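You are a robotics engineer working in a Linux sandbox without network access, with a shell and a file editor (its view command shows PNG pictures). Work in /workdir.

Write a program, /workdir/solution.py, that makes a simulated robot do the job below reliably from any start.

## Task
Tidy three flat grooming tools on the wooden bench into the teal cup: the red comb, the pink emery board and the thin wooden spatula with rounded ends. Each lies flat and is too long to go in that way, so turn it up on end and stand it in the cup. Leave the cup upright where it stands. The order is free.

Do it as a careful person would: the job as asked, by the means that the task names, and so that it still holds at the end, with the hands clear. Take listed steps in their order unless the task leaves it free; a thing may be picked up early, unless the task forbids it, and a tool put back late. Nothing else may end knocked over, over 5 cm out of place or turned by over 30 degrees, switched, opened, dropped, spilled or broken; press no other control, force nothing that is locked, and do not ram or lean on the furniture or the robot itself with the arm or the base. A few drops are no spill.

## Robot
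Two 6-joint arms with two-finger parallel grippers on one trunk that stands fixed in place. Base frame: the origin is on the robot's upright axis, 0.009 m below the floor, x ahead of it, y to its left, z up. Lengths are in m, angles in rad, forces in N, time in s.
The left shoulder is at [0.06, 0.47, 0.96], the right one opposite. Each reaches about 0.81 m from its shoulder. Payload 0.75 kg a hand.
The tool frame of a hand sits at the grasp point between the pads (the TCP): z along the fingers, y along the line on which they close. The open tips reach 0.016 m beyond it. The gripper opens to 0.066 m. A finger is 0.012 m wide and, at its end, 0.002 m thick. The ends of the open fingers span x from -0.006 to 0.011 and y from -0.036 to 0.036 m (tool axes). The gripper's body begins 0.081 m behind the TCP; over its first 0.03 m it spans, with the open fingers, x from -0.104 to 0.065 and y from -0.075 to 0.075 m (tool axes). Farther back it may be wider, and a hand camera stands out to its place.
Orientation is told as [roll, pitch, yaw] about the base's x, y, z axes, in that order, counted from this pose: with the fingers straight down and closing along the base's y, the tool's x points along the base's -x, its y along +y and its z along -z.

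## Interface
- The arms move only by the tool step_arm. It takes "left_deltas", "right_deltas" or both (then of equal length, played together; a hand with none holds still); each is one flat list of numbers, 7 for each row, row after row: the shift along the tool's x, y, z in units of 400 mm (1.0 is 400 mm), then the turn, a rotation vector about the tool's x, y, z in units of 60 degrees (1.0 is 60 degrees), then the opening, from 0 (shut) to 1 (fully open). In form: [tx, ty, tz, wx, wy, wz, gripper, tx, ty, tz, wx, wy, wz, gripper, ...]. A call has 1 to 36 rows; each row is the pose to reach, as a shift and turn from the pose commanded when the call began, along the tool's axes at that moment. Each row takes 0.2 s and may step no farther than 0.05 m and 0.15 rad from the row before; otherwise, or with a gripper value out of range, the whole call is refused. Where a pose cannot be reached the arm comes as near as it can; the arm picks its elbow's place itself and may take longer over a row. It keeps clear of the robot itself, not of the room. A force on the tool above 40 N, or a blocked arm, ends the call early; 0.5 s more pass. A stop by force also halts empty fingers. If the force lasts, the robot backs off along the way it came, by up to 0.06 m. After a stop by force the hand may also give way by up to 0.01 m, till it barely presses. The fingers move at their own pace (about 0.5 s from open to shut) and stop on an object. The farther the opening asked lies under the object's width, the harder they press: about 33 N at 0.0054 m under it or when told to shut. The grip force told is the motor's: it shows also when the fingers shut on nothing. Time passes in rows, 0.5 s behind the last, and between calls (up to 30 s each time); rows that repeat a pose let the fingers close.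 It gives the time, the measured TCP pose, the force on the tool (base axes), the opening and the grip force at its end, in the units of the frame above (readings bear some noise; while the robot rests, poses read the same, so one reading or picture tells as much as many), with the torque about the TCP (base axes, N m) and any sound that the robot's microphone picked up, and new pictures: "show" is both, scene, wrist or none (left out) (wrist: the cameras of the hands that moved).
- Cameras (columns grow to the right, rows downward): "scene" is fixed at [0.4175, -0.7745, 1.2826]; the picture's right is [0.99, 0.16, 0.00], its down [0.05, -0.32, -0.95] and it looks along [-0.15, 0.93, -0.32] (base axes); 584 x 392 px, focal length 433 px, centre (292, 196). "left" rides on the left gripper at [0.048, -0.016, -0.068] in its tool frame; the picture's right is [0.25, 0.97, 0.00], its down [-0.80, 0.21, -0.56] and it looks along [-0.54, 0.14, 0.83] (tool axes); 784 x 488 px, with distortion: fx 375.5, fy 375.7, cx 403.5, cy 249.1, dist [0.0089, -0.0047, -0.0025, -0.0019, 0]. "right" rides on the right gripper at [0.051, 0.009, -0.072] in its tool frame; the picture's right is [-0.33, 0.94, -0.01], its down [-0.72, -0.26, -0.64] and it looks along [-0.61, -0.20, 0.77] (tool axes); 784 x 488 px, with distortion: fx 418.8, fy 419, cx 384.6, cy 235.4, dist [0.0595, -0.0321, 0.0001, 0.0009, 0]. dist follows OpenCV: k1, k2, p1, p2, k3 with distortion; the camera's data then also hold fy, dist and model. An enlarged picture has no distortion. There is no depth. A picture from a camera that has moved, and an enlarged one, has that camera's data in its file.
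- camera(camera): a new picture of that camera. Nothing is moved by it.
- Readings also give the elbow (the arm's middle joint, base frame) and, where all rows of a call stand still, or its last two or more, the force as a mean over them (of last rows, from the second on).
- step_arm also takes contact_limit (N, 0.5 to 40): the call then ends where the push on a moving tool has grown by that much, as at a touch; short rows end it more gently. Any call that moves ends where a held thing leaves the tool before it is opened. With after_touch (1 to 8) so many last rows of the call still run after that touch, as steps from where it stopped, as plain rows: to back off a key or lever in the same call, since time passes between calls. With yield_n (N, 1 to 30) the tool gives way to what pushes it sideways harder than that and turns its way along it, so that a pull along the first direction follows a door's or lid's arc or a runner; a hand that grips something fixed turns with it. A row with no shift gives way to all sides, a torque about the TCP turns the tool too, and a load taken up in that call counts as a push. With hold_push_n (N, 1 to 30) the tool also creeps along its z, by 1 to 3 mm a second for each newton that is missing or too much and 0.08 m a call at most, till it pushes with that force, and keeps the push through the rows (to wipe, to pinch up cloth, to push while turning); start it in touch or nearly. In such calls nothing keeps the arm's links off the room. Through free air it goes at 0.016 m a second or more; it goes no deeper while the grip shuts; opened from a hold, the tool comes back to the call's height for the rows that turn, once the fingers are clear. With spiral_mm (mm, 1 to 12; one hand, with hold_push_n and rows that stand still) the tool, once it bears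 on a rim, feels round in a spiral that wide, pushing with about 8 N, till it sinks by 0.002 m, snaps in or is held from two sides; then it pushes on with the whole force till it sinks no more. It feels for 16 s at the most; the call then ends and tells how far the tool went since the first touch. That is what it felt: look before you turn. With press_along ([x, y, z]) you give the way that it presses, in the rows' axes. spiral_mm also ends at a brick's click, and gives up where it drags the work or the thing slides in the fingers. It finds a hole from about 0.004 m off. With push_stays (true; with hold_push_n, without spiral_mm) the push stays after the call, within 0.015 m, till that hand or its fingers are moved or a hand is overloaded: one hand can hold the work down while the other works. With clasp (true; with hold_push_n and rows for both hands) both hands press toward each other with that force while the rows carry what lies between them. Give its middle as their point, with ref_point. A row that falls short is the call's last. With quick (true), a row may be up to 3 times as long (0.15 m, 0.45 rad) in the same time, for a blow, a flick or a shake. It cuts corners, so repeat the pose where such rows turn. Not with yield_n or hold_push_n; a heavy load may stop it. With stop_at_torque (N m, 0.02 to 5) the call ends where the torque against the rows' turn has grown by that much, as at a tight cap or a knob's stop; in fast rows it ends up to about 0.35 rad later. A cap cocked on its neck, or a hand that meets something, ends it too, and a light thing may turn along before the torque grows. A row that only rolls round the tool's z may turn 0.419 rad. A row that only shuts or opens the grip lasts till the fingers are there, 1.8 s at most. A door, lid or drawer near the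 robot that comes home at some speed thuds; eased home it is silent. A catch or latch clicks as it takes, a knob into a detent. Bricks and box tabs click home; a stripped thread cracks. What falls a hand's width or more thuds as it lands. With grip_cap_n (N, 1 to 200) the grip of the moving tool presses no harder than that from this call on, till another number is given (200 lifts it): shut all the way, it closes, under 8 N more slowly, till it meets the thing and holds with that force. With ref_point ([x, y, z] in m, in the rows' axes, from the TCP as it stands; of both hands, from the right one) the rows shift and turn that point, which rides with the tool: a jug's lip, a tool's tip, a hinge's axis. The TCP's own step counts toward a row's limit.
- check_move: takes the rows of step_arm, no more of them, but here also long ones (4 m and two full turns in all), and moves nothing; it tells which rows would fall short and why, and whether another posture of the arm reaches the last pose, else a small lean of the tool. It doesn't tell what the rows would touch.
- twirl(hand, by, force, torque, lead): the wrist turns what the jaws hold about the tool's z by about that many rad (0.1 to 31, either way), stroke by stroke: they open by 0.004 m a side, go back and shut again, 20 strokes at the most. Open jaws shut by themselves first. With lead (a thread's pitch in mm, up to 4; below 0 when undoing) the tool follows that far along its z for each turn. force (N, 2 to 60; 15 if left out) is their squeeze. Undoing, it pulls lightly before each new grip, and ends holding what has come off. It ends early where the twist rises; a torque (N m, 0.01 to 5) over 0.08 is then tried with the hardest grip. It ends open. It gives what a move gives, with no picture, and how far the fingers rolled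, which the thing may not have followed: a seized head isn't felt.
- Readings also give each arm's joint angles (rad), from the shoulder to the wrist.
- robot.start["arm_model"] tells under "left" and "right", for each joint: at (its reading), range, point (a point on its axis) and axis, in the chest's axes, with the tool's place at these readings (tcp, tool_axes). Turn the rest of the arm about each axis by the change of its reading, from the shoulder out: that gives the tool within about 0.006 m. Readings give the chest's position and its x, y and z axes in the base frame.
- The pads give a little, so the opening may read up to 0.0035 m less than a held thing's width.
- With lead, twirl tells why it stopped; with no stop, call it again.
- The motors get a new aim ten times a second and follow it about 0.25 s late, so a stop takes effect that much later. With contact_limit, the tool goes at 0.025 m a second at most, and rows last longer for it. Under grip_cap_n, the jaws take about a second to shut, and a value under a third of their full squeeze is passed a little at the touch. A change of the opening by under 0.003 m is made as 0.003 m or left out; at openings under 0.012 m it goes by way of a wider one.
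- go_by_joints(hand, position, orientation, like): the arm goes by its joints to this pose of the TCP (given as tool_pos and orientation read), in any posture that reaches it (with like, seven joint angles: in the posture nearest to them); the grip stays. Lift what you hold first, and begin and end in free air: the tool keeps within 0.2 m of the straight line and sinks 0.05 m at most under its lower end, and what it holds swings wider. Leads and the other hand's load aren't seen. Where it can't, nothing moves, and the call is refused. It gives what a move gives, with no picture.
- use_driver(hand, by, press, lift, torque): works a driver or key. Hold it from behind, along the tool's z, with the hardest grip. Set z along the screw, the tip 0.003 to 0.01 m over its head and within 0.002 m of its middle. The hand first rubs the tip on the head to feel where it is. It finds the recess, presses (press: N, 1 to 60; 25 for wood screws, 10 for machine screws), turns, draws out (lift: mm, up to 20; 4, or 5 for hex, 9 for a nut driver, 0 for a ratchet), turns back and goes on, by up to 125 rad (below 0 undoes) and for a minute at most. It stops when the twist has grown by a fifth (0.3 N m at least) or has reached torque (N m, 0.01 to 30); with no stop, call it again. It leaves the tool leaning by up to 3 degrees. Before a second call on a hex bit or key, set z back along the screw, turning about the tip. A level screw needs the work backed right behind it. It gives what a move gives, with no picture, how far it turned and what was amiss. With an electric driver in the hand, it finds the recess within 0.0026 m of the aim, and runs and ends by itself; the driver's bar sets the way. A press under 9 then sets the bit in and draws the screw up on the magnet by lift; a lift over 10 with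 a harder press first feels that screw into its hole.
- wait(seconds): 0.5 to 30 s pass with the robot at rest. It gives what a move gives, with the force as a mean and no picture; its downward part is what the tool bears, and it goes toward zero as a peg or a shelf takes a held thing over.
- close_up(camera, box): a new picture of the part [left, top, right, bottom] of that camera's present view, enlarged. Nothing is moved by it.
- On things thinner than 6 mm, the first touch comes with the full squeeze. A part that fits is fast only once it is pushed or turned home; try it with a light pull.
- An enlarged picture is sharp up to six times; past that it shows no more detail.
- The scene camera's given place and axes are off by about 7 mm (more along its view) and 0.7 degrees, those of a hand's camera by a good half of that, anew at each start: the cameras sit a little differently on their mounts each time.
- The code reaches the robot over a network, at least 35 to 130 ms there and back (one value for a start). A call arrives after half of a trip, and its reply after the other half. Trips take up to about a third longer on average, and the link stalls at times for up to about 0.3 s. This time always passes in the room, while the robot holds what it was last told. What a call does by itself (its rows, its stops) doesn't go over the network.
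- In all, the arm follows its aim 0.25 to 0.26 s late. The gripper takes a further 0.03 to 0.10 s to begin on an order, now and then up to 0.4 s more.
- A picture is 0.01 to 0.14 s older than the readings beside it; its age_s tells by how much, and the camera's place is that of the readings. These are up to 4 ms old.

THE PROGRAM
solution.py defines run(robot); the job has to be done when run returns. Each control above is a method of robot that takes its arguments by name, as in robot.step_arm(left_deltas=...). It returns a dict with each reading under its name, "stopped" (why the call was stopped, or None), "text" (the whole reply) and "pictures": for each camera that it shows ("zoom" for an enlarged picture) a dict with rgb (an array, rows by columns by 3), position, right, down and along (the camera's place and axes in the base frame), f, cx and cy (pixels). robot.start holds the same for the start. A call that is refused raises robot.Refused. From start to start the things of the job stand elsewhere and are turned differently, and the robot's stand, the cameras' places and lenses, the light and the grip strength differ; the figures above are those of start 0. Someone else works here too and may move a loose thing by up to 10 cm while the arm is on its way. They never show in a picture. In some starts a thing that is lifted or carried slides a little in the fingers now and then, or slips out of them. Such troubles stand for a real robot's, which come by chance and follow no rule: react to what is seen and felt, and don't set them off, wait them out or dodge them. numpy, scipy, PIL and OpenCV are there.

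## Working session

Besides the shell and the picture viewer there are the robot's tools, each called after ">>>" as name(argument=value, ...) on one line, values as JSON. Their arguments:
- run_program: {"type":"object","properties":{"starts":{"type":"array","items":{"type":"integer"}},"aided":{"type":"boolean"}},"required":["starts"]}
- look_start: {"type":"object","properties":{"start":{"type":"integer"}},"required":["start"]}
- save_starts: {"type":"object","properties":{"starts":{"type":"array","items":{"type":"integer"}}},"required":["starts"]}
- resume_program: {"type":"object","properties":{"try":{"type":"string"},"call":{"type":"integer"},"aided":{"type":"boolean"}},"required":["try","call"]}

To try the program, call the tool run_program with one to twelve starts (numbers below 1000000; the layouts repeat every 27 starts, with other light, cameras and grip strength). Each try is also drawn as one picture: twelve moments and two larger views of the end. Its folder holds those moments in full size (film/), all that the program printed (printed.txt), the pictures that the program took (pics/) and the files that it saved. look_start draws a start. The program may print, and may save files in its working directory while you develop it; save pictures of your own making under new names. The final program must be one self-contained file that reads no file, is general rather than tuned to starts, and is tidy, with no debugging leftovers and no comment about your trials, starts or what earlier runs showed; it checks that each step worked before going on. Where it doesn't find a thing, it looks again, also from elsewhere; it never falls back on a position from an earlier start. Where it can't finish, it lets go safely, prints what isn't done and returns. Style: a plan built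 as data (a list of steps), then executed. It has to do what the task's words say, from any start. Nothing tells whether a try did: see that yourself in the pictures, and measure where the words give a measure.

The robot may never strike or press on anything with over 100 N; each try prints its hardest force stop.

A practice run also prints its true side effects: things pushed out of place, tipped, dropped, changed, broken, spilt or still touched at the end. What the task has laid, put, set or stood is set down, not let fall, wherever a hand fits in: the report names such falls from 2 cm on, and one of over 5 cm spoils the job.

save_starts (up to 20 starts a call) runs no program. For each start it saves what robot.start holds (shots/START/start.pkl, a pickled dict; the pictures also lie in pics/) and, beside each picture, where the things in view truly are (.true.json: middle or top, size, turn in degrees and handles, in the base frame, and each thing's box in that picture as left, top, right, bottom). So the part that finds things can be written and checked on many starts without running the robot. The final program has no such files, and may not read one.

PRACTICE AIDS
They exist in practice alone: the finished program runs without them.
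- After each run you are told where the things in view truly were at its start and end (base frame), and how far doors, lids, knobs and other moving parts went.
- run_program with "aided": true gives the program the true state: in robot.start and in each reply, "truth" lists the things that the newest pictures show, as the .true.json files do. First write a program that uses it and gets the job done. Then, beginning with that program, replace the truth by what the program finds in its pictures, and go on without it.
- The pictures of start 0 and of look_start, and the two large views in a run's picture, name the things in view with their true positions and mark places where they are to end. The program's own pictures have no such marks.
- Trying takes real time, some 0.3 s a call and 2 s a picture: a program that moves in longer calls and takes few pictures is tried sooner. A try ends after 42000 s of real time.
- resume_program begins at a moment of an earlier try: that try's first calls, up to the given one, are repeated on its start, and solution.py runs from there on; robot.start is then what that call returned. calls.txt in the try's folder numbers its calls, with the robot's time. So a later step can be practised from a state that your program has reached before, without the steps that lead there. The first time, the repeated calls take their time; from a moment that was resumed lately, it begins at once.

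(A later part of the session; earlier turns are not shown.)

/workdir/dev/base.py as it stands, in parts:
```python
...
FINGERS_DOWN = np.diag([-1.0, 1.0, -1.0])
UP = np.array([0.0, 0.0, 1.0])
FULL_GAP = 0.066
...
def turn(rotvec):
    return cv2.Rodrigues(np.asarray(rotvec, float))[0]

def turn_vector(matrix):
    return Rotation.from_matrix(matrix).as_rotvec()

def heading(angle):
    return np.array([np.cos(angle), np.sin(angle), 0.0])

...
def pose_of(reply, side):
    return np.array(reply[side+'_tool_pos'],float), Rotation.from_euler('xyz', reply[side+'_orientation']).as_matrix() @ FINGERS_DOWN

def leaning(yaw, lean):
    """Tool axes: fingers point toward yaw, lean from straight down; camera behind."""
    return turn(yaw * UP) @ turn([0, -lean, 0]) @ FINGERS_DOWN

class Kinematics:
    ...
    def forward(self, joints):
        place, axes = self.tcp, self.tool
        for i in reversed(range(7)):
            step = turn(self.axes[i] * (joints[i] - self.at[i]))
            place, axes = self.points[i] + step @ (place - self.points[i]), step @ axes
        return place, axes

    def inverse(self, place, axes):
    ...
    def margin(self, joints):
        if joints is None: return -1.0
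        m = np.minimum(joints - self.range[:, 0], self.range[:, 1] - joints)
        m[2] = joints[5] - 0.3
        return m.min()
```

```bash
cd /workdir; cat > dev/rec.py <<'EOF'

import pickle
np.set_printoptions(precision=4, suppress=True, linewidth=200)
class Rec:
    def __init__(self, robot):
        self._r = robot; self.start = robot.start; self.Refused = robot.Refused
        self.log = [('start', {}, dict(robot.start))]
    def __getattr__(self, name):
        f = getattr(self._r, name)
        def g(**kw):
            r = f(**kw); self.log.append((name, kw, dict(r))); return r
        return g
    def save(self):
        pickle.dump(self.log, open('log.pkl', 'wb'))

class Arm:
    def __init__(self, robot, side):
        self.robot, self.side = robot, side
        self.kin = Kinematics(robot.start['arm_model'][side], robot.start['chest position'])
        self.gap = FULL_GAP
        self.read(robot.start)
    def read(self, r):
        self.reply = r
        self.p, self.R = pose_of(r, self.side)
        self.q = np.array(r[self.side + '_joint angles'])
    def follow(self, poses, **kw):
        rows = []
        for p, R in poses:
            rows += list(self.R.T @ (p - self.p) / 0.4) + list(turn_vector(self.R.T @ R) / (np.pi / 3)) + [self.gap / FULL_GAP]
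        r = self.robot.step_arm(**{self.side + '_deltas': [float(x) for x in rows]}, **kw)
        self.read(r)
        if r['stopped']: print('STOPPED', r['stopped'])
        return r
    def path(self, p, R, step=0.035, astep=0.12):
        q0, q1 = self.kin.inverse(self.p, self.R), self.kin.inverse(p, R)
        for n in range(1, 200):
            poses = [self.kin.forward(q0 + (q1 - q0) * s) for s in np.linspace(0, 1, n + 1)]
            if all(np.linalg.norm(a[0] - b[0]) < step and np.linalg.norm(turn_vector(a[1].T @ b[1])) < astep for a, b in zip(poses, poses[1:])):
                return poses[1:]
    def go(self, p, R, **kw):
        p = np.array(p, float)
        while True:
            poses = self.path(p, R)
            if len(poses) <= 22: break
            self.follow(poses[:20])
        r = self.follow(poses, **kw)
        print('go', self.side, p, 'err mm', (self.p - p) * 1000, 'deg', np.degrees(turn_vector(self.R @ R.T)), 'F', r[self.side + '_force'])
        return r
    def shift(self, d, n=1, **kw):
        p0 = self.p
        r = self.follow([(self.p + np.array(d) * (i + 1) / n, self.R) for i in range(n)], **kw)
        print('shift', np.array(d) * 1000, 'got', (self.p - p0) * 1000, 'at', self.p, r[self.side + '_orientation'], 'F', r[self.side + '_force'], 'gap', r[self.side + '_finger_gap'], r[self.side + '_grasp_force'])
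        return r
    def look(self, cam=None):
        return self.robot.camera(camera=cam or self.side)

def thing(r, name):
    for t in r.get('truth', []):
        if t['name'] == name: return t
EOF
cat > dev/e1.py <<'EOF'

def run(robot):
    robot = Rec(robot)
    try:
        main(robot)
    finally:
        robot.save()

def main(robot):
    print(type(robot.start['truth']), str(robot.start['truth'])[:600])
    R, L = Arm(robot, 'right'), Arm(robot, 'left')
    d = np.radians
    for a, s in ((L, 1), (R, -1)):
        a.go([0.3, 0.25 * s, 1.2], leaning(0, 0)); r = a.look()
        a.go([0.35, 0.2 * s, 1.2], leaning(d(180), d(-45))); a.look()
        a.go([0.35, 0.08 * s, 1.2], leaning(d(180), d(-45))); a.look()
        a.gap = 0
        a.go([0.38, 0.15 * s, 1.15], leaning(d(180), d(-35))); a.shift([0,0,0],3); a.look()
        a.gap = FULL_GAP
        a.go([0.3, 0.35 * s, 1.15], leaning(d(180), d(-35))); a.look()
    print(r.keys(), r['text'])
    t = thing(robot.start, 'emery board'); cup = thing(robot.start, 'rinse cup')
    z0 = t['foot_top_z'][0]
    best = None
    for yaw in (d(t['yaw'] + 90), d(t['yaw'] - 90)):
        A = leaning(yaw, d(30))
        g = np.array(t['centre']) - heading(yaw) * 0.055; g[2] = z0
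        p = g - A @ [0.006, 0, 0.016]
        m = R.kin.margin(R.kin.inverse(p, A))
        if best is None or m > best[0]: best = (m, p, A)
    m, p, A = best
    R.gap = 0.04
    R.go(p + 0.2 * UP, A); R.look()
    R.go(p + 0.08 * UP, A); R.look()
    R.go(p + 0.025 * UP, A); R.go(p + 0.025 * UP, A); R.look(); R.look('scene')
    for i in range(14):
        r = R.shift([0, 0, -0.003])
        if r['stopped'] or r['right_force'][2] > 25: break
    R.look(); robot.close_up(camera='scene', box=[330, 260, 480, 360])
    R.gap = 0
    R.shift([0, 0, 0], 5); print(thing(R.look(), 'emery board'))
    R.shift([0, 0, 0.03], 5); print(thing(R.look(), 'emery board'))
    R.shift([0, 0, 0.17], 8); print(thing(R.look(), 'emery board'))
    B = leaning(d(180), d(-60))
    c = np.array(cup['centre']); c[2] = z0
    R.go(c + 0.29 * UP - B @ [0.006, 0, 0.016], B)
    R.go(c + 0.26 * UP - B @ [0.006, 0, 0.016], B); print(thing(R.look(), 'emery board')); R.look('scene')
EOF
cat dev/base.py dev/rec.py dev/e1.py > solution.py
```

```text
(no output)
```

>>> run_program(starts=[0], aided=true)

```text
start 0: the program ran to its end; ended at 57 s after 56 calls; force stops 0; side effects: nail file is still touched; picture: runs/002_start0/film.png
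truly, at the start (base frame, m): wide comb middle [0.514, 0.154, 0.871], turned 154.0 degrees; rinse cup middle [0.384, 0.017, 0.919], turned 29.0 degrees; emery board middle [0.485, -0.176, 0.871], turned 175.0 degrees; wooden spatula middle [0.354, -0.221, 0.871], turned -88.0 degrees; vitamin tablet middle [0.595, -0.192, 0.876], turned -102.0 degrees; vitamin tablet middle [0.591, -0.228, 0.876], turned -98.0 degrees; pill dish middle [0.6, -0.21, 0.875], turned -97.0 degrees
truly, at the end (base frame, m): wide comb middle [0.514, 0.154, 0.871], turned 154.0 degrees; rinse cup middle [0.384, 0.017, 0.919], turned 29.0 degrees; emery board middle [0.383, 0.023, 1.056], turned -93.0 degrees; wooden spatula middle [0.354, -0.221, 0.871], turned -88.0 degrees; gel brush middle [0.617, -0.074, 0.875], turned -97.0 degrees; nail swatch stick middle [0.639, 0.067, 0.875], turned -97.0 degrees; vitamin tablet middle [0.595, -0.192, 0.876], turned -102.0 degrees; nail gel pot middle [0.692, -0.04, 0.878], turned -97.0 degrees; pill dish middle [0.6, -0.21, 0.875], turned -97.0 degrees; vitamin tablet middle [0.618, -0.195, 0.876], turned -91.0 degrees; nail swatch stick middle [0.699, 0.06, 0.875], turned -97.0 degrees; vitamin tablet middle [0.591, -0.228, 0.876], turned -98.0 degrees; hair roller middle [0.698, 0.171, 0.897], turned -97.0 degrees; hair roller middle [0.673, 0.219, 0.897], turned -97.0 degrees; vitamin tablet middle [0.614, -0.231, 0.876], turned -91.0 degrees; morning monday lid middle [0.682, -0.18, 0.893], turned to -0.0 degrees (shut 0.0, open 120.0)
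truly, parts that move: retainer case lid turns from 0 (shut) to 115 (open) degrees: -0 at the start, -0 to -0 on the way, -0 at the end; hand wash pump slides from 0 (shut) to 13 (open) mm: -0 at the start, -0 to -0 on the way, -0 at the end; morning thursday lid turns from 0 (shut) to 120 (open) degrees: -0 at the start, -0 to -0 on the way, -0 at the end; morning wednesday lid turns from 0 (shut) to 120 (open) degrees: -0 at the start, -0 to -0 on the way, -0 at the end; morning friday lid turns from 0 (shut) to 120 (open) degrees: -0 at the start, -0 to -0 on the way, -0 at the end; morning tuesday lid turns from 0 (shut) to 120 (open) degrees: -0 at the start, -0 to -0 on the way, -0 at the end; morning monday lid turns from 0 (shut) to 120 (open) degrees: -0 at the start, -0 to -0 on the way, -0 at the end; morning saturday lid turns from 0 (shut) to 120 (open) degrees: -0 at the start, -0 to -0 on the way, -0 at the end
4, -0.4, 5.3] gap 0.0398 0.0
shift [ 0.  0. -3.] got [ 0.6  0.  -3.7] at [ 0.4807 -0.2337  0.8999] [-0.001, -0.524, 1.477] F [3.8, -0.2, 6.5] gap 0.0398 0.1
shift [ 0.  0. -3.] got [-0.2  0.  -3.2] at [ 0.4805 -0.2337  0.8967] [0.0, -0.522, 1.477] F [1.8, 0.4, 5.6] gap 0.0398 0.0
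shift [ 0.  0. -3.] got [ 0.2 -0.1 -2.4] at [ 0.4807 -0.2338  0.8943] [-0.004, -0.524, 1.476] F [3.3, -0.7, 6.2] gap 0.0398 0.0
shift [ 0.  0. -3.] got [-0.2 -0.2 -4.1] at [ 0.4805 -0.234   0.8902] [-0.004, -0.522, 1.478] F [2.3, 0.6, 5.8] gap 0.0398 0.1
shift [ 0.  0. -3.] got [-0.1  0.  -1.1] at [ 0.4804 -0.234   0.8891] [-0.003, -0.524, 1.478] F [3.5, 1.0, 8.8] gap 0.0396 0.1
shift [ 0.  0. -3.] got [ 0.5  0.2 -0.1] at [ 0.4809 -0.2338  0.889 ] [-0.007, -0.525, 1.478] F [-1.3, -2.5, 11.5] gap 0.0392 0.0
shift [ 0.  0. -3.] got [ 0.4  0.  -0.2] at [ 0.4813 -0.2338  0.8888] [-0.009, -0.529, 1.478] F [-1.6, -3.7, 16.1] gap 0.0388 0.1
shift [ 0.  0. -3.] got [ 0.2  0.1 -0.1] at [ 0.4815 -0.2337  0.8887] [-0.011, -0.531, 1.478] F [-2.1, -5.2, 20.1] gap 0.0384 0.0
shift [ 0.  0. -3.] got [ 0.3 -0.2 -0.2] at [ 0.4818 -0.2339  0.8885] [-0.014, -0.536, 1.48] F [-2.2, -7.8, 24.9] gap 0.038 0.0
shift [ 0.  0. -3.] got [0.2 0.  0. ] at [ 0.482  -0.2339  0.8885] [-0.015, -0.538, 1.48] F [-3.9, -8.9, 26.8] gap 0.0376 0.1
shift [0 0 0] got [ 2.9 -0.2  0.1] at [ 0.4849 -0.2341  0.8886] [-0.03, -0.543, 1.484] F [-6.5, -6.2, 20.2] gap 0.0168 32.7
{'name': 'emery board', 'centre': [0.491, -0.176, 0.872], 'size': [0.018, 0.15, 0.005], 'yaw': 173.0, 'tilt': 1, 'foot_top_z': [0.869, 0.874]}
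shift [ 0.  0. 30.] got [-7.1 -0.2  2. ] at [ 0.4778 -0.2343  0.8906] [0.023, -0.517, 1.466] F [-8.9, -2.9, -3.8] gap 0.0168 33.0
{'name': 'emery board', 'centre': [0.483, -0.176, 0.873], 'size': [0.018, 0.15, 0.005], 'yaw': 173.0, 'tilt': 4, 'foot_top_z': [0.87, 0.877]}
shift [  0.   0. 170.] got [  0.7   0.6 158.2] at [ 0.4785 -0.2337  1.0488] [0.048, -0.506, 1.452] F [1.6, 0.9, -8.0] gap 0.0168 33.1
{'name': 'emery board', 'centre': [0.485, -0.177, 1.03], 'size': [0.018, 0.15, 0.005], 'yaw': 173.0, 'tilt': 5, 'foot_top_z': [1.026, 1.035]}
go right [0.3671 0.017  1.1618] err mm [-6.5436 -1.3    15.2962] deg [ 0.2424 -1.8805 -0.0415] F [-6.7, -28.5, -13.8]
go right [0.3671 0.017  1.1318] err mm [ -0.7436   7.4    -18.5038] deg [-1.8715  0.1293  0.0772] F [7.1, 31.2, 6.7]
{'name': 'emery board', 'centre': [0.383, 0.023, 1.057], 'size': [0.018, 0.15, 0.005], 'yaw': -93.0, 'tilt': 90, 'foot_top_z': [0.982, 1.132]}
```

```bash
cd /workdir; ls runs/002_start0 runs/002_start0/pics; head -c 6000 runs/002_start0/printed.txt | cut -c1-330
```

```text
runs/002_start0:
calls.txt
film
film.png
log.pkl
pics
printed.txt
solution.py

runs/002_start0/pics:
000_left.json
000_left.png
000_right.json
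000_right.png
000_scene.json
000_scene.png
002_left.json
002_left.png
006_left.json
006_left.png
008_left.json
008_left.png
012_left.json
012_left.png
014_left.json
014_left.png
016_right.json
016_right.png
020_right.json
020_right.png
022_right.json
022_right.png
026_right.json
026_right.png
028_right.json
028_right.png
031_right.json
031_right.png
033_right.json
033_right.png
036_right.json
036_right.png
037_scene.json
037_scene.png
051_right.json
051_right.png
052_zoom.json
052_zoom.png
055_right.json
055_right.png
057_right.json
057_right.png
059_right.json
059_right.png
063_right.json
063_right.png
064_scene.json
064_scene.png
<class 'list'> [{'name': 'wide comb', 'centre': [0.514, 0.154, 0.871], 'size': [0.16, 0.033, 0.005], 'yaw': 154.0, 'tilt': 0, 'foot_top_z': [0.869, 0.874]}, {'name': 'rinse cup', 'centre': [0.384, 0.017, 0.919], 'size': [0.072, 0.068, 0.1], 'yaw': 29.0, 'tilt': 0, 'foot_top_z': [0.869, 0.969]}, {'name': 'emery board', 'centre': 
go left [0.3  0.25 1.2 ] err mm [ 3.  -3.7 -4.3] deg [0.4005 0.4017 0.1705] F [11.1, -10.5, 10.8]
go left [0.35 0.2  1.2 ] err mm [-0.3 -0.7  0.3] deg [0.1621 0.0227 0.0708] F [7.8, -11.3, 8.7]
go left [0.35 0.08 1.2 ] err mm [-6.7  6.7  8.3] deg [-0.3241 -0.8357 -0.6469] F [-4.6, 16.0, -12.8]
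go left [0.38 0.15 1.15] err mm [  2.3  -8.5 -12.4] deg [1.0902 0.9032 0.1404] F [8.0, -14.8, 8.4]
shift [0 0 0] got [ 0.  1. -1.] at [0.3823 0.1425 1.1366] [-0.023, 0.592, 3.131] F [9.1, -16.2, 7.6] gap 0.0 24.0
go left [0.3  0.35 1.15] err mm [0.4 1.2 6.1] deg [-1.1214 -0.4147 -0.1858] F [4.4, -8.4, 8.2]
go right [ 0.3  -0.25  1.2 ] err mm [ 3.2  4.  -5.9] deg [-0.2292  0.8021  0.0016] F [12.6, 11.9, 13.1]
go right [ 0.35 -0.2   1.2 ] err mm [-2.   1.  -0.7] deg [ 0.0808 -0.0919 -0.0675] F [7.7, 13.0, 9.3]
go right [ 0.35 -0.08  1.2 ] err mm [-5.2 -6.7  7. ] deg [ 0.7237 -0.7229  0.5853] F [-6.0, -17.5, -14.7]
go right [ 0.38 -0.15  1.15] err mm [ 4.1  8.7 -8.2] deg [-1.2276  0.6172 -0.3555] F [9.8, 18.3, 9.4]
shift [0 0 0] got [ 0.2 -1.4 -0.7] at [ 0.3843 -0.1427  1.1411] [0.025, 0.597, -3.133] F [10.4, 17.6, 9.5] gap 0.0 25.6
go right [ 0.3  -0.35  1.15] err mm [ 0.7 -2.   2.6] deg [ 1.0788 -0.0696  0.2642] F [4.9, 7.8, 8.8]
dict_keys(['stopped', 'text', 'taken', 'truth', 'pictures']) taken
go right [ 0.48   -0.2336  1.0859] err mm [-4.3621 -4.1161  3.2436] deg [-0.0092 -0.3975  0.4852] F [-17.4, -4.1, -9.4]
go right [ 0.48   -0.2336  0.9659] err mm [2.5379 1.2839 9.0436] deg [ 0.553  -0.4976 -0.6916] F [3.2, -0.2, 6.4]
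go right [ 0.48   -0.2336  0.9109] err mm [ 0.0379  1.4839 -0.7564] deg [0.3373 0.3198 0.6295] F [3.6, -0.1, 6.5]
go right [ 0.48   -0.2336  0.9109] err mm [-0.4621  0.3839 -4.7564] deg [ 0.2444  0.5249 -0.2873] F [6.3, 0.8, 3.0]
shift [ 0.  0. -3.] got [ 0.5 -0.4 -1.1] at [ 0.48   -0.2336  0.905 ] [0.005, -0.525, 1.471] F [4.7, 0.2, 5.2] gap 0.0398 0.1
shift [ 0.  0. -3.] got [ 0.1 -0.1 -1.4] at [ 0.4801 -0.2337  0.9036] [0.0, -0.527, 1.475] F [1.4, -0.4, 5.3] gap 0.0398 0.0
shift [ 0.  0. -3.] got [ 0.6  0.  -3.7] at [ 0.4807 -0.2337  0.8999] [-0.001, -0.524, 1.477] F [3.8, -0.2, 6.5] gap 0.0398 0.1
shift [ 0.  0. -3.] got [-0.2  0.  -3.2] at [ 0.4805 -0.2337  0.8967] [0.0, -0.522, 1.477] F [1.8, 0.4, 5.6] gap 0.0398 0.0
shift [ 0.  0. -3.] got [ 0.2 -0.1 -2.4] at [ 0.4807 -0.2338  0.8943] [-0.004, -0.524, 1.476] F [3.3, -0.7, 6.2] gap 0.0398 0.0
shift [ 0.  0. -3.] got [-0.2 -0.2 -4.1] at [ 0.4805 -0.234   0.8902] [-0.004, -0.522, 1.478] F [2.3, 0.6, 5.8] gap 0.0398 0.1
shift [ 0.  0. -3.] got [-0.1  0.  -1.1] at [ 0.4804 -0.234   0.8891] [-0.003, -0.524, 1.478] F [3.5, 1.0, 8.8] gap 0.0396 0.1
shift [ 0.  0. -3.] got [ 0.5  0.2 -0.1] at [ 0.4809 -0.2338  0.889 ] [-0.007, -0.525, 1.478] F [-1.3, -2.5, 11.5] gap 0.0392 0.0
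shift [ 0.  0. -3.] got [ 0.4  0.  -0.2] at [ 0.4813 -0.2338  0.8888] [-0.009, -0.529, 1.478] F [-1.6, -3.7, 16.1] gap 0.0388 0.1
shift [ 0.  0. -3.] got [ 0.2  0.1 -0.1] at [ 0.4815 -0.2337  0.8887] [-0.011, -0.531, 1.478] F [-2.1, -5.2, 20.1] gap 0.0384 0.0
shift [ 0.  0. -3.] got [ 0.3 -0.2 -0.2] at [ 0.4818 -0.2339  0.8885] [-0.014, -0.536, 1.48] F [-2.2, -7.8, 24.9] gap 0.038 0.0
shift [ 0.  0. -3.] got [0.2 0.  0. ] at [ 0.482  -0.2339  0.8885] [-0.015, -0.538, 1.48] F [-3.9, -8.9, 26.8] gap 0.0376 0.1
shift [0 0 0] got [ 2.9 -0.2  0.1] at [ 0.4849 -0.2341  0.8886] [-0.03, -0.543, 1.484] F [-6.5, -6.2, 20.2] gap 0.0168 32.7
{'name': 'emery board', 'centre': [0.491, -0.176, 0.872], 'size': [0.018, 0.15, 0.005], 'yaw': 173.0, 'tilt': 1, 'foot_top_z': [0.869, 0.874]}
shift [ 0.  0. 30.] got [-7.1 -0.2  2. ] at [ 0.4778 -0.2343  0.8906] [0.023, -0.517, 1.466] F [-8.9, -2.9, -3.8] gap 0.0168 33.0
{'name': 'emery board', 'centre': [0.483, -0.176, 0.873], 'size': [0.018, 0.15, 0.005], 'yaw': 173.0, 'tilt': 4, 'foot_top_z': [0.87, 0.877]}
shift [  0.   0. 170.] got [  0.7   0.6 158.2] at [ 0.4785 -0.2337  1.0488] [0.048, -0.506, 1.452] F [1.6, 0.9, -8.0] gap 0.0168 33.1
{'name': 'emery board', 'centre': [0.485, -0.177, 1.03], 'size': [0.018, 0.15, 0.005], 'yaw': 173.0, 'tilt': 5, 'foot_top_z': [1.026, 1.035]}
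go right [0.3671 0.017  1.1618] err mm [-6.5436 -1.3    15.2962] deg [ 0.2424 -1.8805 -0.0415] F [-6.7, -28.5, -13.8]
go right [0.3671 0.017  1.1318] err mm [ -0.7436   7.4    -18.5038] deg [-1.8715  0.1293  0.0772] F [7.1, 31.2, 6.7]
{'name': 'emery board', 'centre': [0.383, 0.023, 1.057], 'size': [0.018, 0.15, 0.005], 'yaw': -93.0, 'tilt': 90, 'foot_top_z': [0.982, 1.132]}
```

View /workdir/runs/002_start0/film.png

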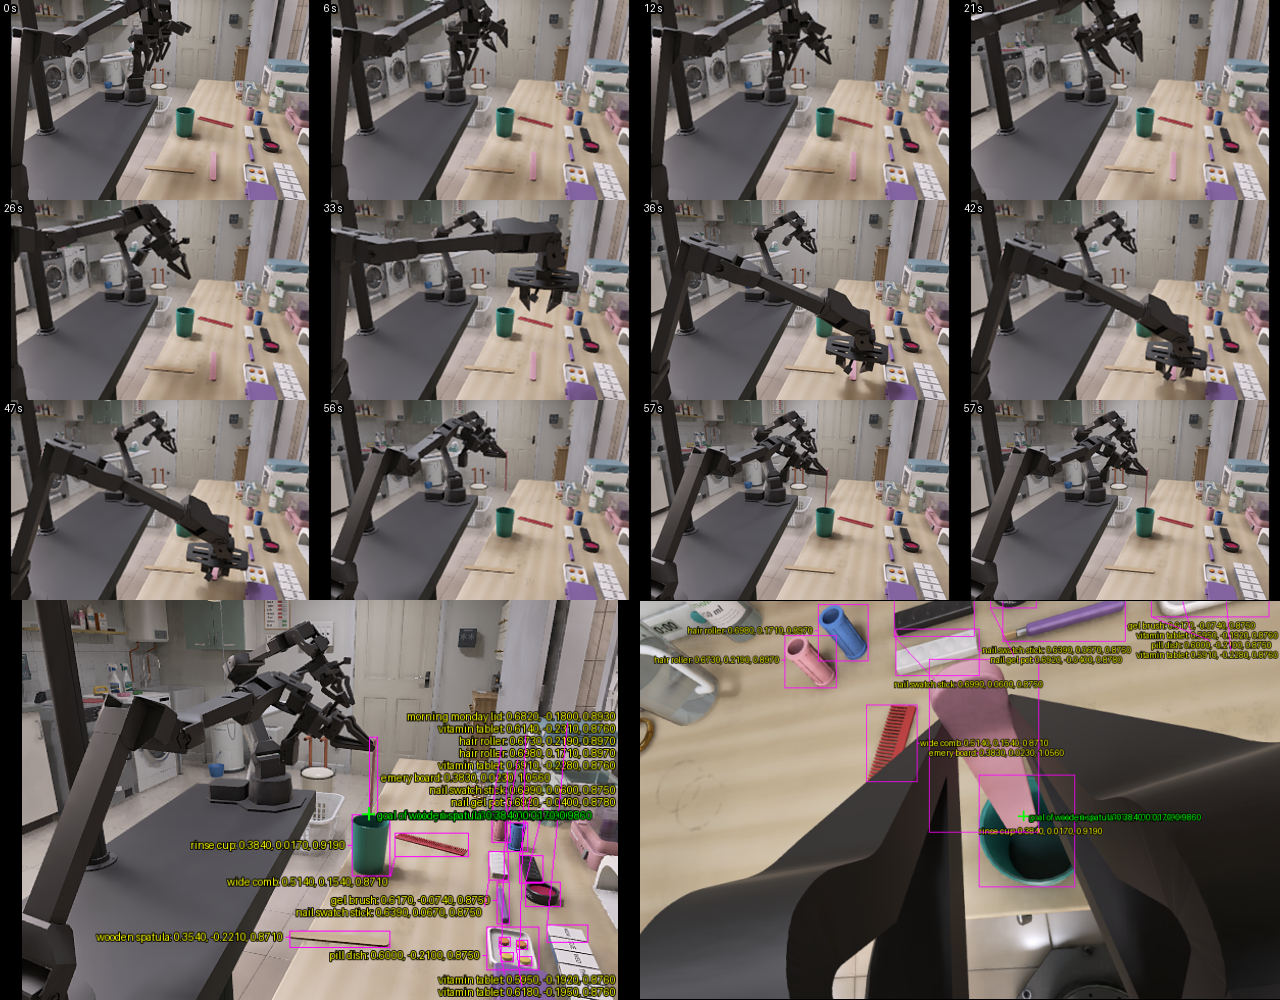

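```bash
cd /workdir; cat > dev/mont.py <<'EOF'
import sys, cv2, numpy as np, os
def mont(ims, out, cols=3, w=520, labels=None):
    h = int(w*488/784)
    ims=[cv2.resize(i,(w,h),interpolation=cv2.INTER_AREA) for i in ims]
    if labels:
        for i,l in zip(ims,labels): cv2.putText(i,str(l),(4,14),0,0.45,(0,255,255),1)
    while len(ims)%cols: ims.append(np.zeros_like(ims[0]))
    cv2.imwrite(out,np.vstack([np.hstack(ims[i:i+cols]) for i in range(0,len(ims),cols)]))
if __name__=='__main__':
    mont([cv2.imread(f) for f in sys.argv[4:]], sys.argv[1], int(sys.argv[2]), int(sys.argv[3]), [os.path.basename(f) for f in sys.argv[4:]])
EOF
cd runs/002_start0/pics; python3 /workdir/dev/mont.py /workdir/pics/a.png 3 520 006_left.png 012_left.png 020_right.png 026_right.png 031_right.png 033_right.png 051_right.png 055_right.png 063_right.png
```

```text
(no output)
```

View /workdir/pics/a.png

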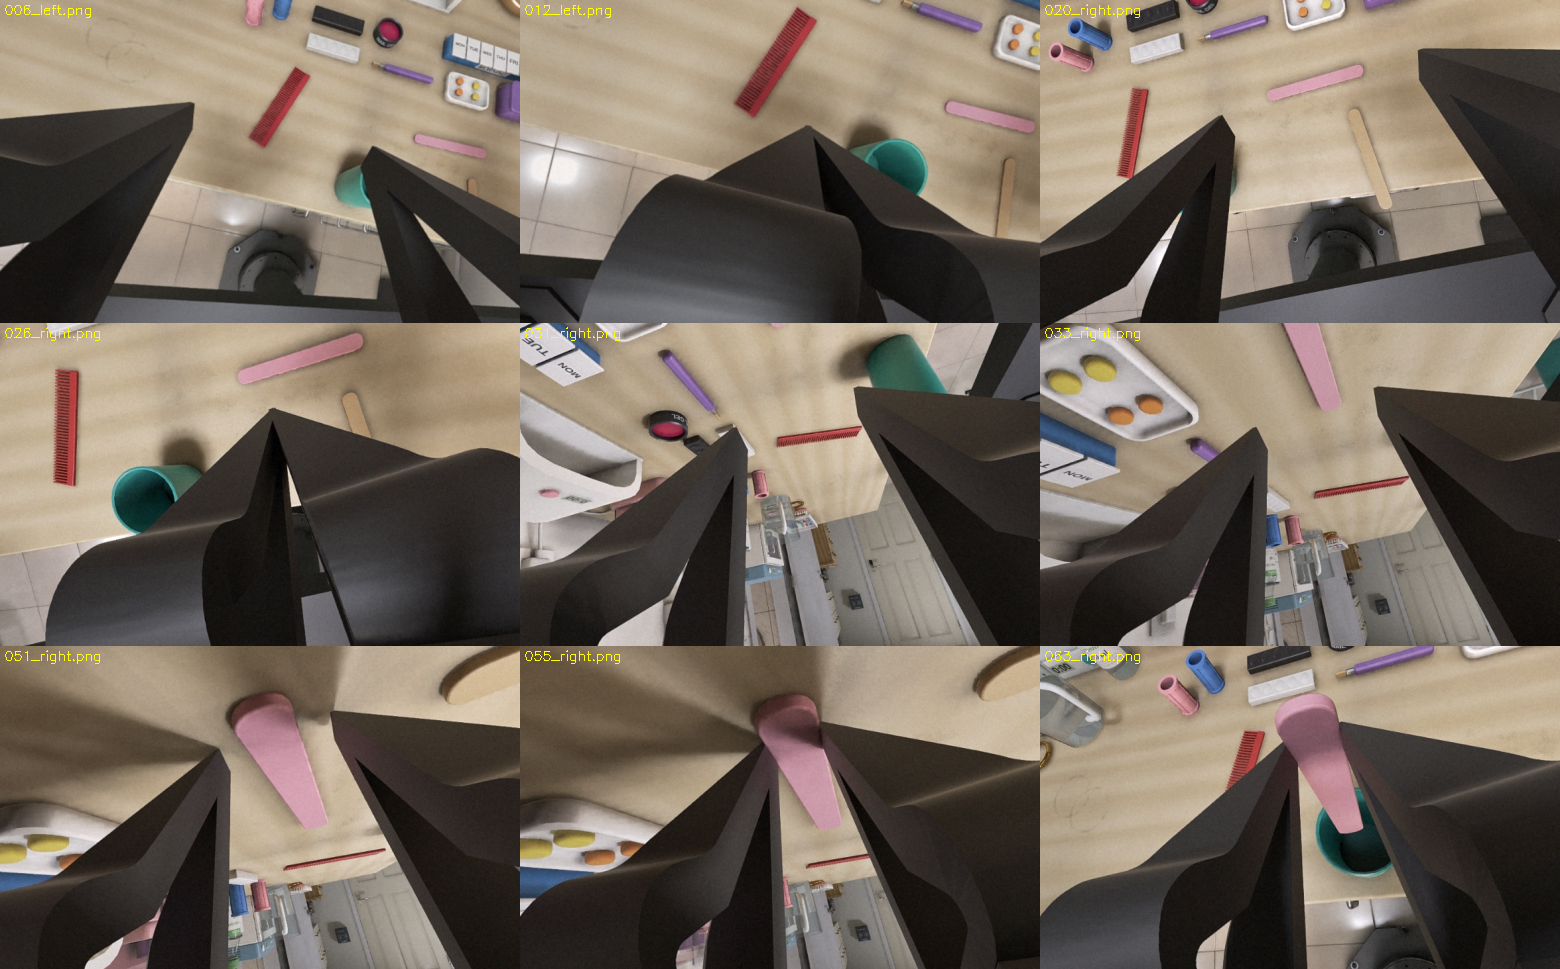

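```bash
cd /workdir; cat > dev/an1.py <<'EOF'
import sys; sys.path.insert(0,'dev')
from base import *
import pickle
np.set_printoptions(precision=0,suppress=True,linewidth=200)
log=pickle.load(open(sys.argv[1]+'/log.pkl','rb'))
s=log[0][2]
for side in ('left','right'):
    k=Kinematics(s['arm_model'][side],s['chest position'])
    p,R=pose_of(s,side); qprev=np.array(s[side+'_joint angles'])
    for name,kw,r in log[1:]:
        if name=='step_arm' and side+'_deltas' in kw:
            row=np.array(kw[side+'_deltas'][-7:])
            p,R=p+R@row[:3]*0.4,R@turn(row[3:6]*np.pi/3)
            qc=k.inverse(p,R); q=np.array(r[side+'_joint angles'])
            pm,Rm=pose_of(r,side); pf,Rf=k.forward(q)
            ix=[0,1,3,4,5,6]
            print(side[0],'dq',' '.join('%5.0f'%x for x in (q-qprev)[ix]*1000),'| cmd-q',' '.join('%4.0f'%x for x in (qc-q)[ix]*1000),'| fk',(pf-pm)*1000, r[side+'_force'], r[side+'_torque'])
            qprev=q
print(log[-3][2]['text'])
EOF
python3 dev/an1.py runs/002_start0
```

```text
l dq  -307  -360   367     2    -7  -302 | cmd-q   -2  -17    5   -1    2   -6 | fk [-0. -0.  0.] [11.1, -10.5, 10.8] [-0.14, -0.28, 0.06]
l dq   219  -113   265  -461  -438 -1965 | cmd-q    6  -13   -2   -7    2   -9 | fk [-0.  0. -0.] [10.1, -11.5, 9.8] [0.19, 0.33, 0.13]
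l dq   107   -40   103  -222  -192  -894 | cmd-q    4  -17    7   -3   -2   -9 | fk [0. 0. 0.] [7.8, -11.3, 8.7] [0.18, 0.28, 0.23]
l dq   148   364  -478   -52   159    32 | cmd-q   -4   18  -17    5    2   -5 | fk [0. 0. 0.] [-4.6, 16.0, -12.8] [-0.18, -0.03, -0.2]
l dq  -211  -101   295   223  -148   -70 | cmd-q   -8  -22    2    6   -2  -10 | fk [-0. -0.  0.] [8.0, -14.8, 8.4] [0.23, 0.14, 0.16]
l dq    -3    -3     7     4    -2    -2 | cmd-q   -5  -19   -5    2    0   -8 | fk [-0.  0. -0.] [9.1, -16.2, 7.6] [0.27, 0.07, 0.22]
l dq  -259  -726   638   106   -77  -251 | cmd-q   -5   -9    9   -1   -1   -5 | fk [0. 0. 0.] [4.4, -8.4, 8.2] [0.24, 0.22, 0.18]
r dq  -302  -224   163     5    63  -298 | cmd-q    2  -17   -2   -6    5   -3 | fk [ 0. -0. -0.] [12.6, 11.9, 13.1] [0.2, -0.28, -0.05]
r dq   227  -106   244  -475  -421 -1967 | cmd-q    5  -19   10   -5   -9   -2 | fk [ 0.  0. -0.] [9.6, 13.9, 12.2] [-0.15, 0.28, -0.17]
r dq   108   -51   127  -214  -209  -878 | cmd-q   -1  -19    8   -3  -11   -9 | fk [ 0. -0. -0.] [7.7, 13.0, 9.3] [-0.17, 0.28, -0.16]
r dq   138   365  -480   -48   152    26 | cmd-q   -2   20  -26    3    6   -9 | fk [ 1. -0.  0.] [-6.0, -17.5, -14.7] [0.22, -0.03, 0.23]
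r dq  -208   -91   264   215  -124   -82 | cmd-q   -5  -29   18    7  -11   -5 | fk [ 0. -0.  0.] [9.8, 18.3, 9.4] [-0.23, 0.1, -0.21]
r dq    -3    -3     7     4    -4     0 | cmd-q   -2  -26   11    3   -7   -5 | fk [ 0.  0. -0.] [10.4, 17.6, 9.5] [-0.29, 0.15, -0.24]
r dq  -264  -735   672   117   -98  -253 | cmd-q    3  -12    8   -6    2    1 | fk [ 0. -0.  0.] [4.9, 7.8, 8.8] [-0.21, 0.2, -0.19]
r dq  -422   839  -669   876    96  1220 | cmd-q    3   10  -10   -3   -4   10 | fk [-0.  0.  1.] [-17.4, -4.1, -9.4] [-0.06, -0.3, -0.15]
r dq     5    60   302    59  -331  -164 | cmd-q    4   18    3   -2   -9   -6 | fk [-0.  0.  0.] [3.2, -0.2, 6.4] [-0.12, 0.25, 0.17]
r dq     0    83    98    54  -131  -124 | cmd-q    4   13    9   -6  -18    2 | fk [ 0. -0.  1.] [3.6, -0.1, 6.5] [-0.11, 0.28, 0.2]
r dq     0     2    14     2   -16     7 | cmd-q    5    3    3  -14  -12    6 | fk [-0. -0. -0.] [6.3, 0.8, 3.0] [0.09, 0.28, 0.17]
r dq     0     0     4     0    -9     0 | cmd-q    5    8    3  -11  -10    0 | fk [-0. -0. -0.] [4.7, 0.2, 5.2] [-0.06, 0.28, 0.19]
r dq     0     0     5     3    -7    -7 | cmd-q    4   12    2  -10  -10    1 | fk [-0. -0.  0.] [1.4, -0.4, 5.3] [0.05, 0.31, 0.12]
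r dq     0     7     2    -1    -8    -4 | cmd-q    4   10    3   -6   -9   -0 | fk [-0. -1. -0.] [3.8, -0.2, 6.5] [-0.09, 0.32, 0.17]
r dq     0     5     1     3    -6    -5 | cmd-q    4   10    6   -5   -9   -1 | fk [ 1. -0.  1.] [1.8, 0.4, 5.6] [-0.08, 0.28, 0.21]
r dq     0     2     5     4   -10    -5 | cmd-q    4   13    4   -6   -6   -2 | fk [ 1. -0.  1.] [3.3, -0.7, 6.2] [-0.08, 0.3, 0.22]
r dq     0     7     6     3    -7   -11 | cmd-q    4   11    2   -5   -6    3 | fk [ 0. -0.  0.] [2.3, 0.6, 5.8] [-0.06, 0.31, 0.21]
r dq     0     2     3     4    -5    -3 | cmd-q    4   13    2   -6   -8   -0 | fk [ 0. -0. -0.] [3.5, 1.0, 8.8] [-0.14, 0.29, 0.16]
r dq     0     0     0     1    -2    -2 | cmd-q    4   18    5   -3  -13   -4 | fk [-0. -0.  0.] [-1.3, -2.5, 11.5] [-0.2, 0.27, 0.11]
r dq     0     0     2     6    -3    -5 | cmd-q    4   24    6   -5  -16   -5 | fk [-0.  0.  0.] [-1.6, -3.7, 16.1] [-0.25, 0.22, 0.1]
r dq    -2     0     2     5    -4    -4 | cmd-q    6   29    8   -6  -19   -8 | fk [ 0. -0.  0.] [-2.1, -5.2, 20.1] [-0.26, 0.23, 0.03]
r dq    -1     0     3     7    -5    -8 | cmd-q    7   34    8   -9  -21   -6 | fk [ 0.  0. -0.] [-2.2, -7.8, 24.9] [-0.36, 0.15, 0.02]
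r dq     0     0     0     2    -2    -4 | cmd-q    7   39   11   -7  -25   -8 | fk [0. 0. 0.] [-3.9, -8.9, 26.8] [-0.37, 0.2, -0.04]
r dq    -2     2     0     5   -10    -7 | cmd-q    9   37   11  -12  -15   -1 | fk [-0.  0. -0.] [-6.5, -6.2, 20.2] [-0.16, 0.3, 0.14]
r dq     5    -2   -19   -37    55    52 | cmd-q    5   -8   -7  -13   -2    9 | fk [ 1. -0.  1.] [-8.9, -2.9, -3.8] [0.06, -0.28, -0.2]
r dq     2  -127  -358  -117   440   287 | cmd-q    8  -28  -15  -12    2    7 | fk [0. 0. 0.] [1.6, 0.9, -8.0] [0.15, -0.25, -0.11]
r dq   996   314  -663 -1511   129  -773 | cmd-q    3    1    8   -6   -7    7 | fk [ 0.  0. -1.] [-6.7, -28.5, -13.8] [0.19, -0.04, 0.24]
r dq   -10     3   190    14   -85   125 | cmd-q   -5  -34    9    2   -8    2 | fk [-0.  0. -0.] [7.1, 31.2, 6.7] [-0.21, -0.07, -0.27]
time_s: 56.9
left_tool_pos: [0.2996, 0.3527, 1.1558]
left_orientation: [0.029, 0.614, -3.126]
left_force: [4.3, -7.4, 8.8]
left_torque: [0.24, 0.25, 0.2]
left_finger_gap: 0.0656
left_grasp_force: 0.0
left_joint angles: [0.738, -0.604, 0.0, 1.913, -0.391, 1.356, -2.407]
left_elbow: [-0.0303, 0.552, 1.241]
right_tool_pos: [0.3664, 0.0244, 1.1133]
right_orientation: [0.065, 1.044, -3.084]
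right_force: [7.1, 31.2, 6.7]
right_torque: [-0.21, -0.07, -0.27]
right_finger_gap: 0.0168
right_grasp_force: 33.0
right_joint angles: [1.309, 0.595, 0.0, 0.848, -1.012, 1.426, -1.845]
right_elbow: [0.1159, -0.26, 1.175]
right joints allow a turn about the tool's z of: [4.887, -1.222]
chest position: [0.0001, 0.0002, 0.9602]
chest axes: [[1.0, 0.0, 0.0], [0.0, 1.0, 0.0], [0.0, 0.0, 1.0]]
```

```bash
cd /workdir; cat >> dev/base.py <<'EOF'

    def jacobian(self, joints):
        place, axes = self.forward(joints)
        columns = []
        for step in np.eye(7) * 1e-4:
            moved, turned = self.forward(joints + step)
            columns.append(np.r_[moved - place, turn_vector(turned @ axes.T)] / 1e-4)
        return np.array(columns).T
EOF
cat > dev/an1.py <<'EOF'
import sys; sys.path.insert(0,'dev')
from base import *
import pickle
np.set_printoptions(precision=2,suppress=True,linewidth=200)
log=pickle.load(open(sys.argv[1]+'/log.pkl','rb'))
s=log[0][2]
ix=[0,1,3,4,5,6]
for variant in (0,1):
  for side in ('right',):
    k=Kinematics(s['arm_model'][side],s['chest position'])
    p,R=pose_of(s,side); qprev=np.array(s[side+'_joint angles']); Rm=R; R=FINGERS_DOWN
    E=[];T=[];D=[]
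    for name,kw,r in log[1:]:
        if name=='step_arm' and side+'_deltas' in kw:
            row=np.array(kw[side+'_deltas'][-7:])
            A=Rm if variant else R
            p,R=p+A@row[:3]*0.4,turn(A@row[3:6]*np.pi/3)@R
            qc=k.inverse(p,R); q=np.array(r[side+'_joint angles'])
            pm,Rm=pose_of(r,side)
            tau=-k.jacobian(q).T@np.r_[r[side+'_force'], r[side+'_torque']]
            E.append((qc-q)[ix]);T.append(tau[ix]);D.append((q-qprev)[ix])
            if variant==0 and len(E)%1==0 and not 13<len(E)<18: print('dq',' '.join('%5.0f'%x for x in (q-qprev)[ix]*1000),'| cmd-q',' '.join('%4.0f'%x for x in (qc-q)[ix]*1000),'| tau',tau[ix])
            qprev=q
    E,T=np.array(E)*1000,np.array(T)
    for j in range(6):
        c=np.polyfit(T[:,j],E[:,j],1); print(variant,j,c,np.std(E[:,j]-np.polyval(c,T[:,j])))
EOF
python3 dev/an1.py runs/002_start0
```

```text
dq  -302  -224   163     5    63  -298 | cmd-q   -0  -30   18   -3  -14   -3 | tau [-0.02  0.62  4.94  0.    3.76 -0.05]
dq   227  -106   244  -475  -421 -1967 | cmd-q    5  -29   25   -5  -25    6 | tau [-1.34  0.3   5.03  0.47  3.56 -0.05]
dq   108   -51   127  -214  -209  -878 | cmd-q    0  -28   21   -6  -23    2 | tau [-1.5  -0.4   4.05  0.62  3.11  0.01]
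dq   138   365  -480   -48   152    26 | cmd-q   -1   10  -11   -0   -6    2 | tau [ 2.47 -1.95 -5.26 -1.   -4.2   0.  ]
dq  -208   -91   264   215  -124   -82 | cmd-q   -5  -36   28    5  -24    2 | tau [-2.5   0.22  5.27  0.32  4.2  -0.04]
dq    -3    -3     7     4    -4     0 | cmd-q   -2  -33   21    1  -20    2 | tau [-2.06  0.26  5.23  0.48  4.06 -0.03]
dq  -264  -735   672   117   -98  -253 | cmd-q    1  -20   23   -4  -15    7 | tau [-1.11  0.27  3.82  0.09  2.07 -0.04]
dq  -422   839  -669   876    96  1220 | cmd-q    1    6   -2    6  -15    2 | tau [-2.19 -1.82 -5.55  0.62 -3.57  0.02]
dq     5    60   302    59  -331  -164 | cmd-q    4   19    4    9  -18  -14 | tau [ 0.68  2.73  2.6  -0.38  0.46  0.03]
dq     0    83    98    54  -131  -124 | cmd-q    5   16    6    6  -25   -7 | tau [ 0.7   2.95  2.73 -0.41  0.43  0.04]
dq     0     2    14     2   -16     7 | cmd-q    6    6    0   -2  -19   -3 | tau [ 0.99  1.52  2.61 -0.42  0.96  0.  ]
dq     0     0     4     0    -9     0 | cmd-q    6   11   -0    2  -17   -9 | tau [ 0.84  2.43  2.71 -0.38  0.65  0.03]
dq     0     0     5     3    -7    -7 | cmd-q    6   16   -2    2  -17   -8 | tau [ 0.38  2.3   1.72 -0.44  0.   -0.05]
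dq     0     2     3     4    -5    -3 | cmd-q    6   17   -2    7  -14  -10 | tau [ 0.24  4.11  3.5  -0.72  0.42  0.  ]
dq     0     0     0     1    -2    -2 | cmd-q    6   22    1   10  -19  -14 | tau [ 0.64  4.99  2.49 -0.42 -0.44 -0.03]
dq     0     0     2     6    -3    -5 | cmd-q    6   28    2    8  -23  -15 | tau [ 1.08  7.15  3.69 -0.57 -0.41 -0.01]
dq    -2     0     2     5    -4    -4 | cmd-q    8   33    3    7  -25  -17 | tau [ 1.67  8.97  4.58 -0.72 -0.43 -0.07]
dq    -1     0     3     7    -5    -8 | cmd-q    9   38    3    4  -27  -16 | tau [ 2.75 11.24  5.79 -0.66 -0.3  -0.04]
dq     0     0     0     2    -2    -4 | cmd-q    9   43    6    6  -31  -18 | tau [ 2.88 11.96  5.69 -0.7  -0.61 -0.11]
dq    -2     2     0     5   -10    -7 | cmd-q   11   41    6    1  -21  -11 | tau [ 0.96  8.72  3.17 -0.62 -1.36 -0.02]
dq     5    -2   -19   -37    55    52 | cmd-q    6   -5  -10   -0   -9   -0 | tau [-0.68 -2.15 -3.85  0.65 -1.44 -0.04]
dq     2  -127  -358  -117   440   287 | cmd-q    6  -31   -9   -3  -10   -0 | tau [ 0.11 -3.65 -2.04  0.6   0.43  0.02]
dq   996   314  -663 -1511   129  -773 | cmd-q    4   -6   17  -11  -15   19 | tau [ 5.08 -1.02 -4.34 -0.68 -6.14 -0.05]
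dq   -10     3   190    14   -85   125 | cmd-q   -5  -38   12   -3  -14   11 | tau [-5.77 -1.34  4.08  0.46  6.19  0.04]
0 0 [1.22 3.79] 2.9796106083736413
0 1 [ 4.93 -8.28] 15.068181723945811
0 2 [1.7  2.01] 8.979194458330388
0 3 [-4.16  1.55] 4.979318285209434
0 4 [ -0.53 -17.77] 5.609779374397489
0 5 [10.77 -4.55] 8.915444539826519
1 0 [  1.05 -12.6 ] 6.072362986750526
1 1 [ 2.53 20.18] 23.498648817709704
1 2 [  7.11 -46.24] 49.54305792145372
1 3 [-2.45 40.17] 17.190634423831696
1 4 [-1.82 28.08] 19.100307324310826
1 5 [  4.54 -47.09] 31.744986012614984
```

```bash
cd /workdir; cat > dev/pnp.py <<'EOF'
import sys; sys.path.insert(0,'/workdir/dev')
from base import *
import pickle, json, itertools
np.set_printoptions(precision=1,suppress=True,linewidth=200)
def shape(t):
    sx,sy,sz=np.array(t['size'])/2
    a=np.linspace(0,2*np.pi,24,endpoint=False)
    n=t['name']
    if n in('vitamin tablet','nail gel pot','hair roller'):
        P=[(sx*np.cos(b),sx*np.sin(b),z) for b in a for z in(-sz,sz)]
    elif n=='rinse cup':
        P=[(r*np.cos(b),r*np.sin(b),z) for b in a for r,z in((0.030,-sz),(0.035,sz))]
    elif n in('emery board','wooden spatula'):
        P=[(sx*np.cos(b),sx*np.sin(b)+e*(sy-sx),z) for b in a for z in(-sz,sz) for e in(-1,1)]
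    elif n in ('wide comb','nail swatch stick','gel brush'):
        P=list(itertools.product((-sx,sx),(-sy,sy),(-sz,sz)))
    else: return None
    return np.array(P)@turn(np.radians(t['yaw'])*UP).T+t['centre']
def true_camera(c,things,quiet=False):
    A=np.array([c['right'],c['down'],c['along']]).T
    K=np.array([[c['f'],0,c['cx']],[0,c.get('fy',c['f']),c['cy']],[0,0,1]]); D=np.array(c.get('dist',np.zeros(5)),float)
    h,w=c['rgb'].shape[:2]
    it=[(shape(t),np.array(t['box'],float)) for t in things if t['tilt']<2 and 'box' in t and shape(t) is not None]
    it=[(P,b) for P,b in it if b[0]>1 and b[1]>1 and b[2]<w-2 and b[3]<h-2]
    if len(it)<3: return None
    def res(x):
        out=[]
        for P,b in it:
            uv=cv2.projectPoints((P-c['position']-x[:3])@(turn(x[3:])@A),np.zeros(3),np.zeros(3),K,D)[0][:,0]
            out+=list(np.r_[uv.min(0),uv.max(0)]-b)
        return np.r_[out,x[:3]/0.02]
    s=least_squares(res,np.zeros(6)); s=least_squares(res,s.x,loss='cauchy',f_scale=1.5)
    return s.x,len(it),np.median(abs(s.fun))
if __name__=='__main__':
    log=pickle.load(open(sys.argv[1]+'/log.pkl','rb'))
    last=dict(log[0][2])
    for i,(name,kw,r) in enumerate(log):
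        last.update(r)
        if name=='camera':
            cam=kw['camera']; c=r['pictures'][cam]
            o=true_camera(c,r['truth'])
            if o is None: continue
            x=o[0]
            if cam!='scene':
                p,R=pose_of(last,cam)
                d=x[:3]+np.cross(x[3:],p-c['position'])
                print(i,cam,'cam mm',x[:3]*1000,'deg',np.degrees(x[3:]),'tool deg',np.degrees(R.T@x[3:]),'tcp mm',d*1000,o[1],'%.1f'%o[2])
            else: print(i,cam,x[:3]*1000,np.degrees(x[3:]),o[1:])
EOF
python3 -c "
import pickle
log=pickle.load(open('runs/002_start0/log.pkl','rb'))
print(log[6][2]['truth'][:2])"; python3 dev/pnp.py runs/002_start0
```

```text
[{'name': 'wide comb', 'centre': [0.514, 0.154, 0.871], 'size': [0.16, 0.033, 0.005], 'yaw': 154.0, 'tilt': 0, 'foot_top_z': [0.869, 0.874]}, {'name': 'rinse cup', 'centre': [0.384, 0.017, 0.919], 'size': [0.072, 0.068, 0.1], 'yaw': 29.0, 'tilt': 0, 'foot_top_z': [0.869, 0.969]}]Traceback (most recent call last):
  File "/workdir/dev/pnp.py", line 41, in <module>
    o=true_camera(c,r['truth'])
  File "/workdir/dev/pnp.py", line 23, in true_camera
    it=[(shape(t),np.array(t['box'],float)) for t in things if t['tilt']<2 and 'box' in t and shape(t) is not None]
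                                                               ~^^^^^^^^
KeyError: 'tilt'
```

```bash
cd /workdir; python3 -c "
import pickle
log=pickle.load(open('runs/002_start0/log.pkl','rb'))
print([t for t in log[6][2]['truth'] if 'tilt' not in t][:1]); print(log[6][2]['pictures']['left'].keys()); print('truth' in log[5][2], len(log[5][2].get('truth',[])), log[5][2].keys())
print([t for t in log[58][2]['truth'] if t['name']=='emery board'])
"; cat > dev/ov.py <<'EOF'
import sys; sys.path.insert(0,'/workdir/dev')
from pnp import *
from mont import mont
log=pickle.load(open(sys.argv[1]+'/log.pkl','rb'))
ims=[]
for i in map(int,sys.argv[2:]):
    r=log[i][2]
    c=list(r['pictures'].values())[0]
    im=np.array(c['rgb'])[:,:,::-1].copy()
    A=np.array([c['right'],c['down'],c['along']]).T
    K=np.array([[c['f'],0,c['cx']],[0,c.get('fy',c['f']),c['cy']],[0,0,1]]); D=np.array(c.get('dist',np.zeros(5)),float)
    for t in r['truth']:
        if t.get('tilt',9)>6 or shape(t) is None: continue
        uv=cv2.projectPoints((shape(t)-c['position'])@A,np.zeros(3),np.zeros(3),K,D)[0][:,0]
        if abs(uv).max()<5000: cv2.polylines(im,[cv2.convexHull((uv*16).astype(np.int32))],True,(0,255,0),1,cv2.LINE_AA,4)
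    ims.append(im)
mont(ims,'pics/a.png',3,520,sys.argv[2:])
EOF
python3 dev/ov.py runs/002_start0 2 6 12 20 33 63
```

```text
[]Traceback (most recent call last):
  File "<string>", line 4, in <module>
    print([t for t in log[6][2]['truth'] if 'tilt' not in t][:1]); print(log[6][2]['pictures']['left'].keys()); print('truth' in log[5][2], len(log[5][2].get('truth',[])), log[5][2].keys())
                                                                         ~~~~~~~~~~~~~~~~~~~~~^^^^^^^^
KeyError: 'left'
Traceback (most recent call last):
  File "/workdir/dev/ov.py", line 8, in <module>
    c=list(r['pictures'].values())[0]
      ~~~~~~~~~~~~~~~~~~~~~~~~~~~~^^^
IndexError: list index out of range
```

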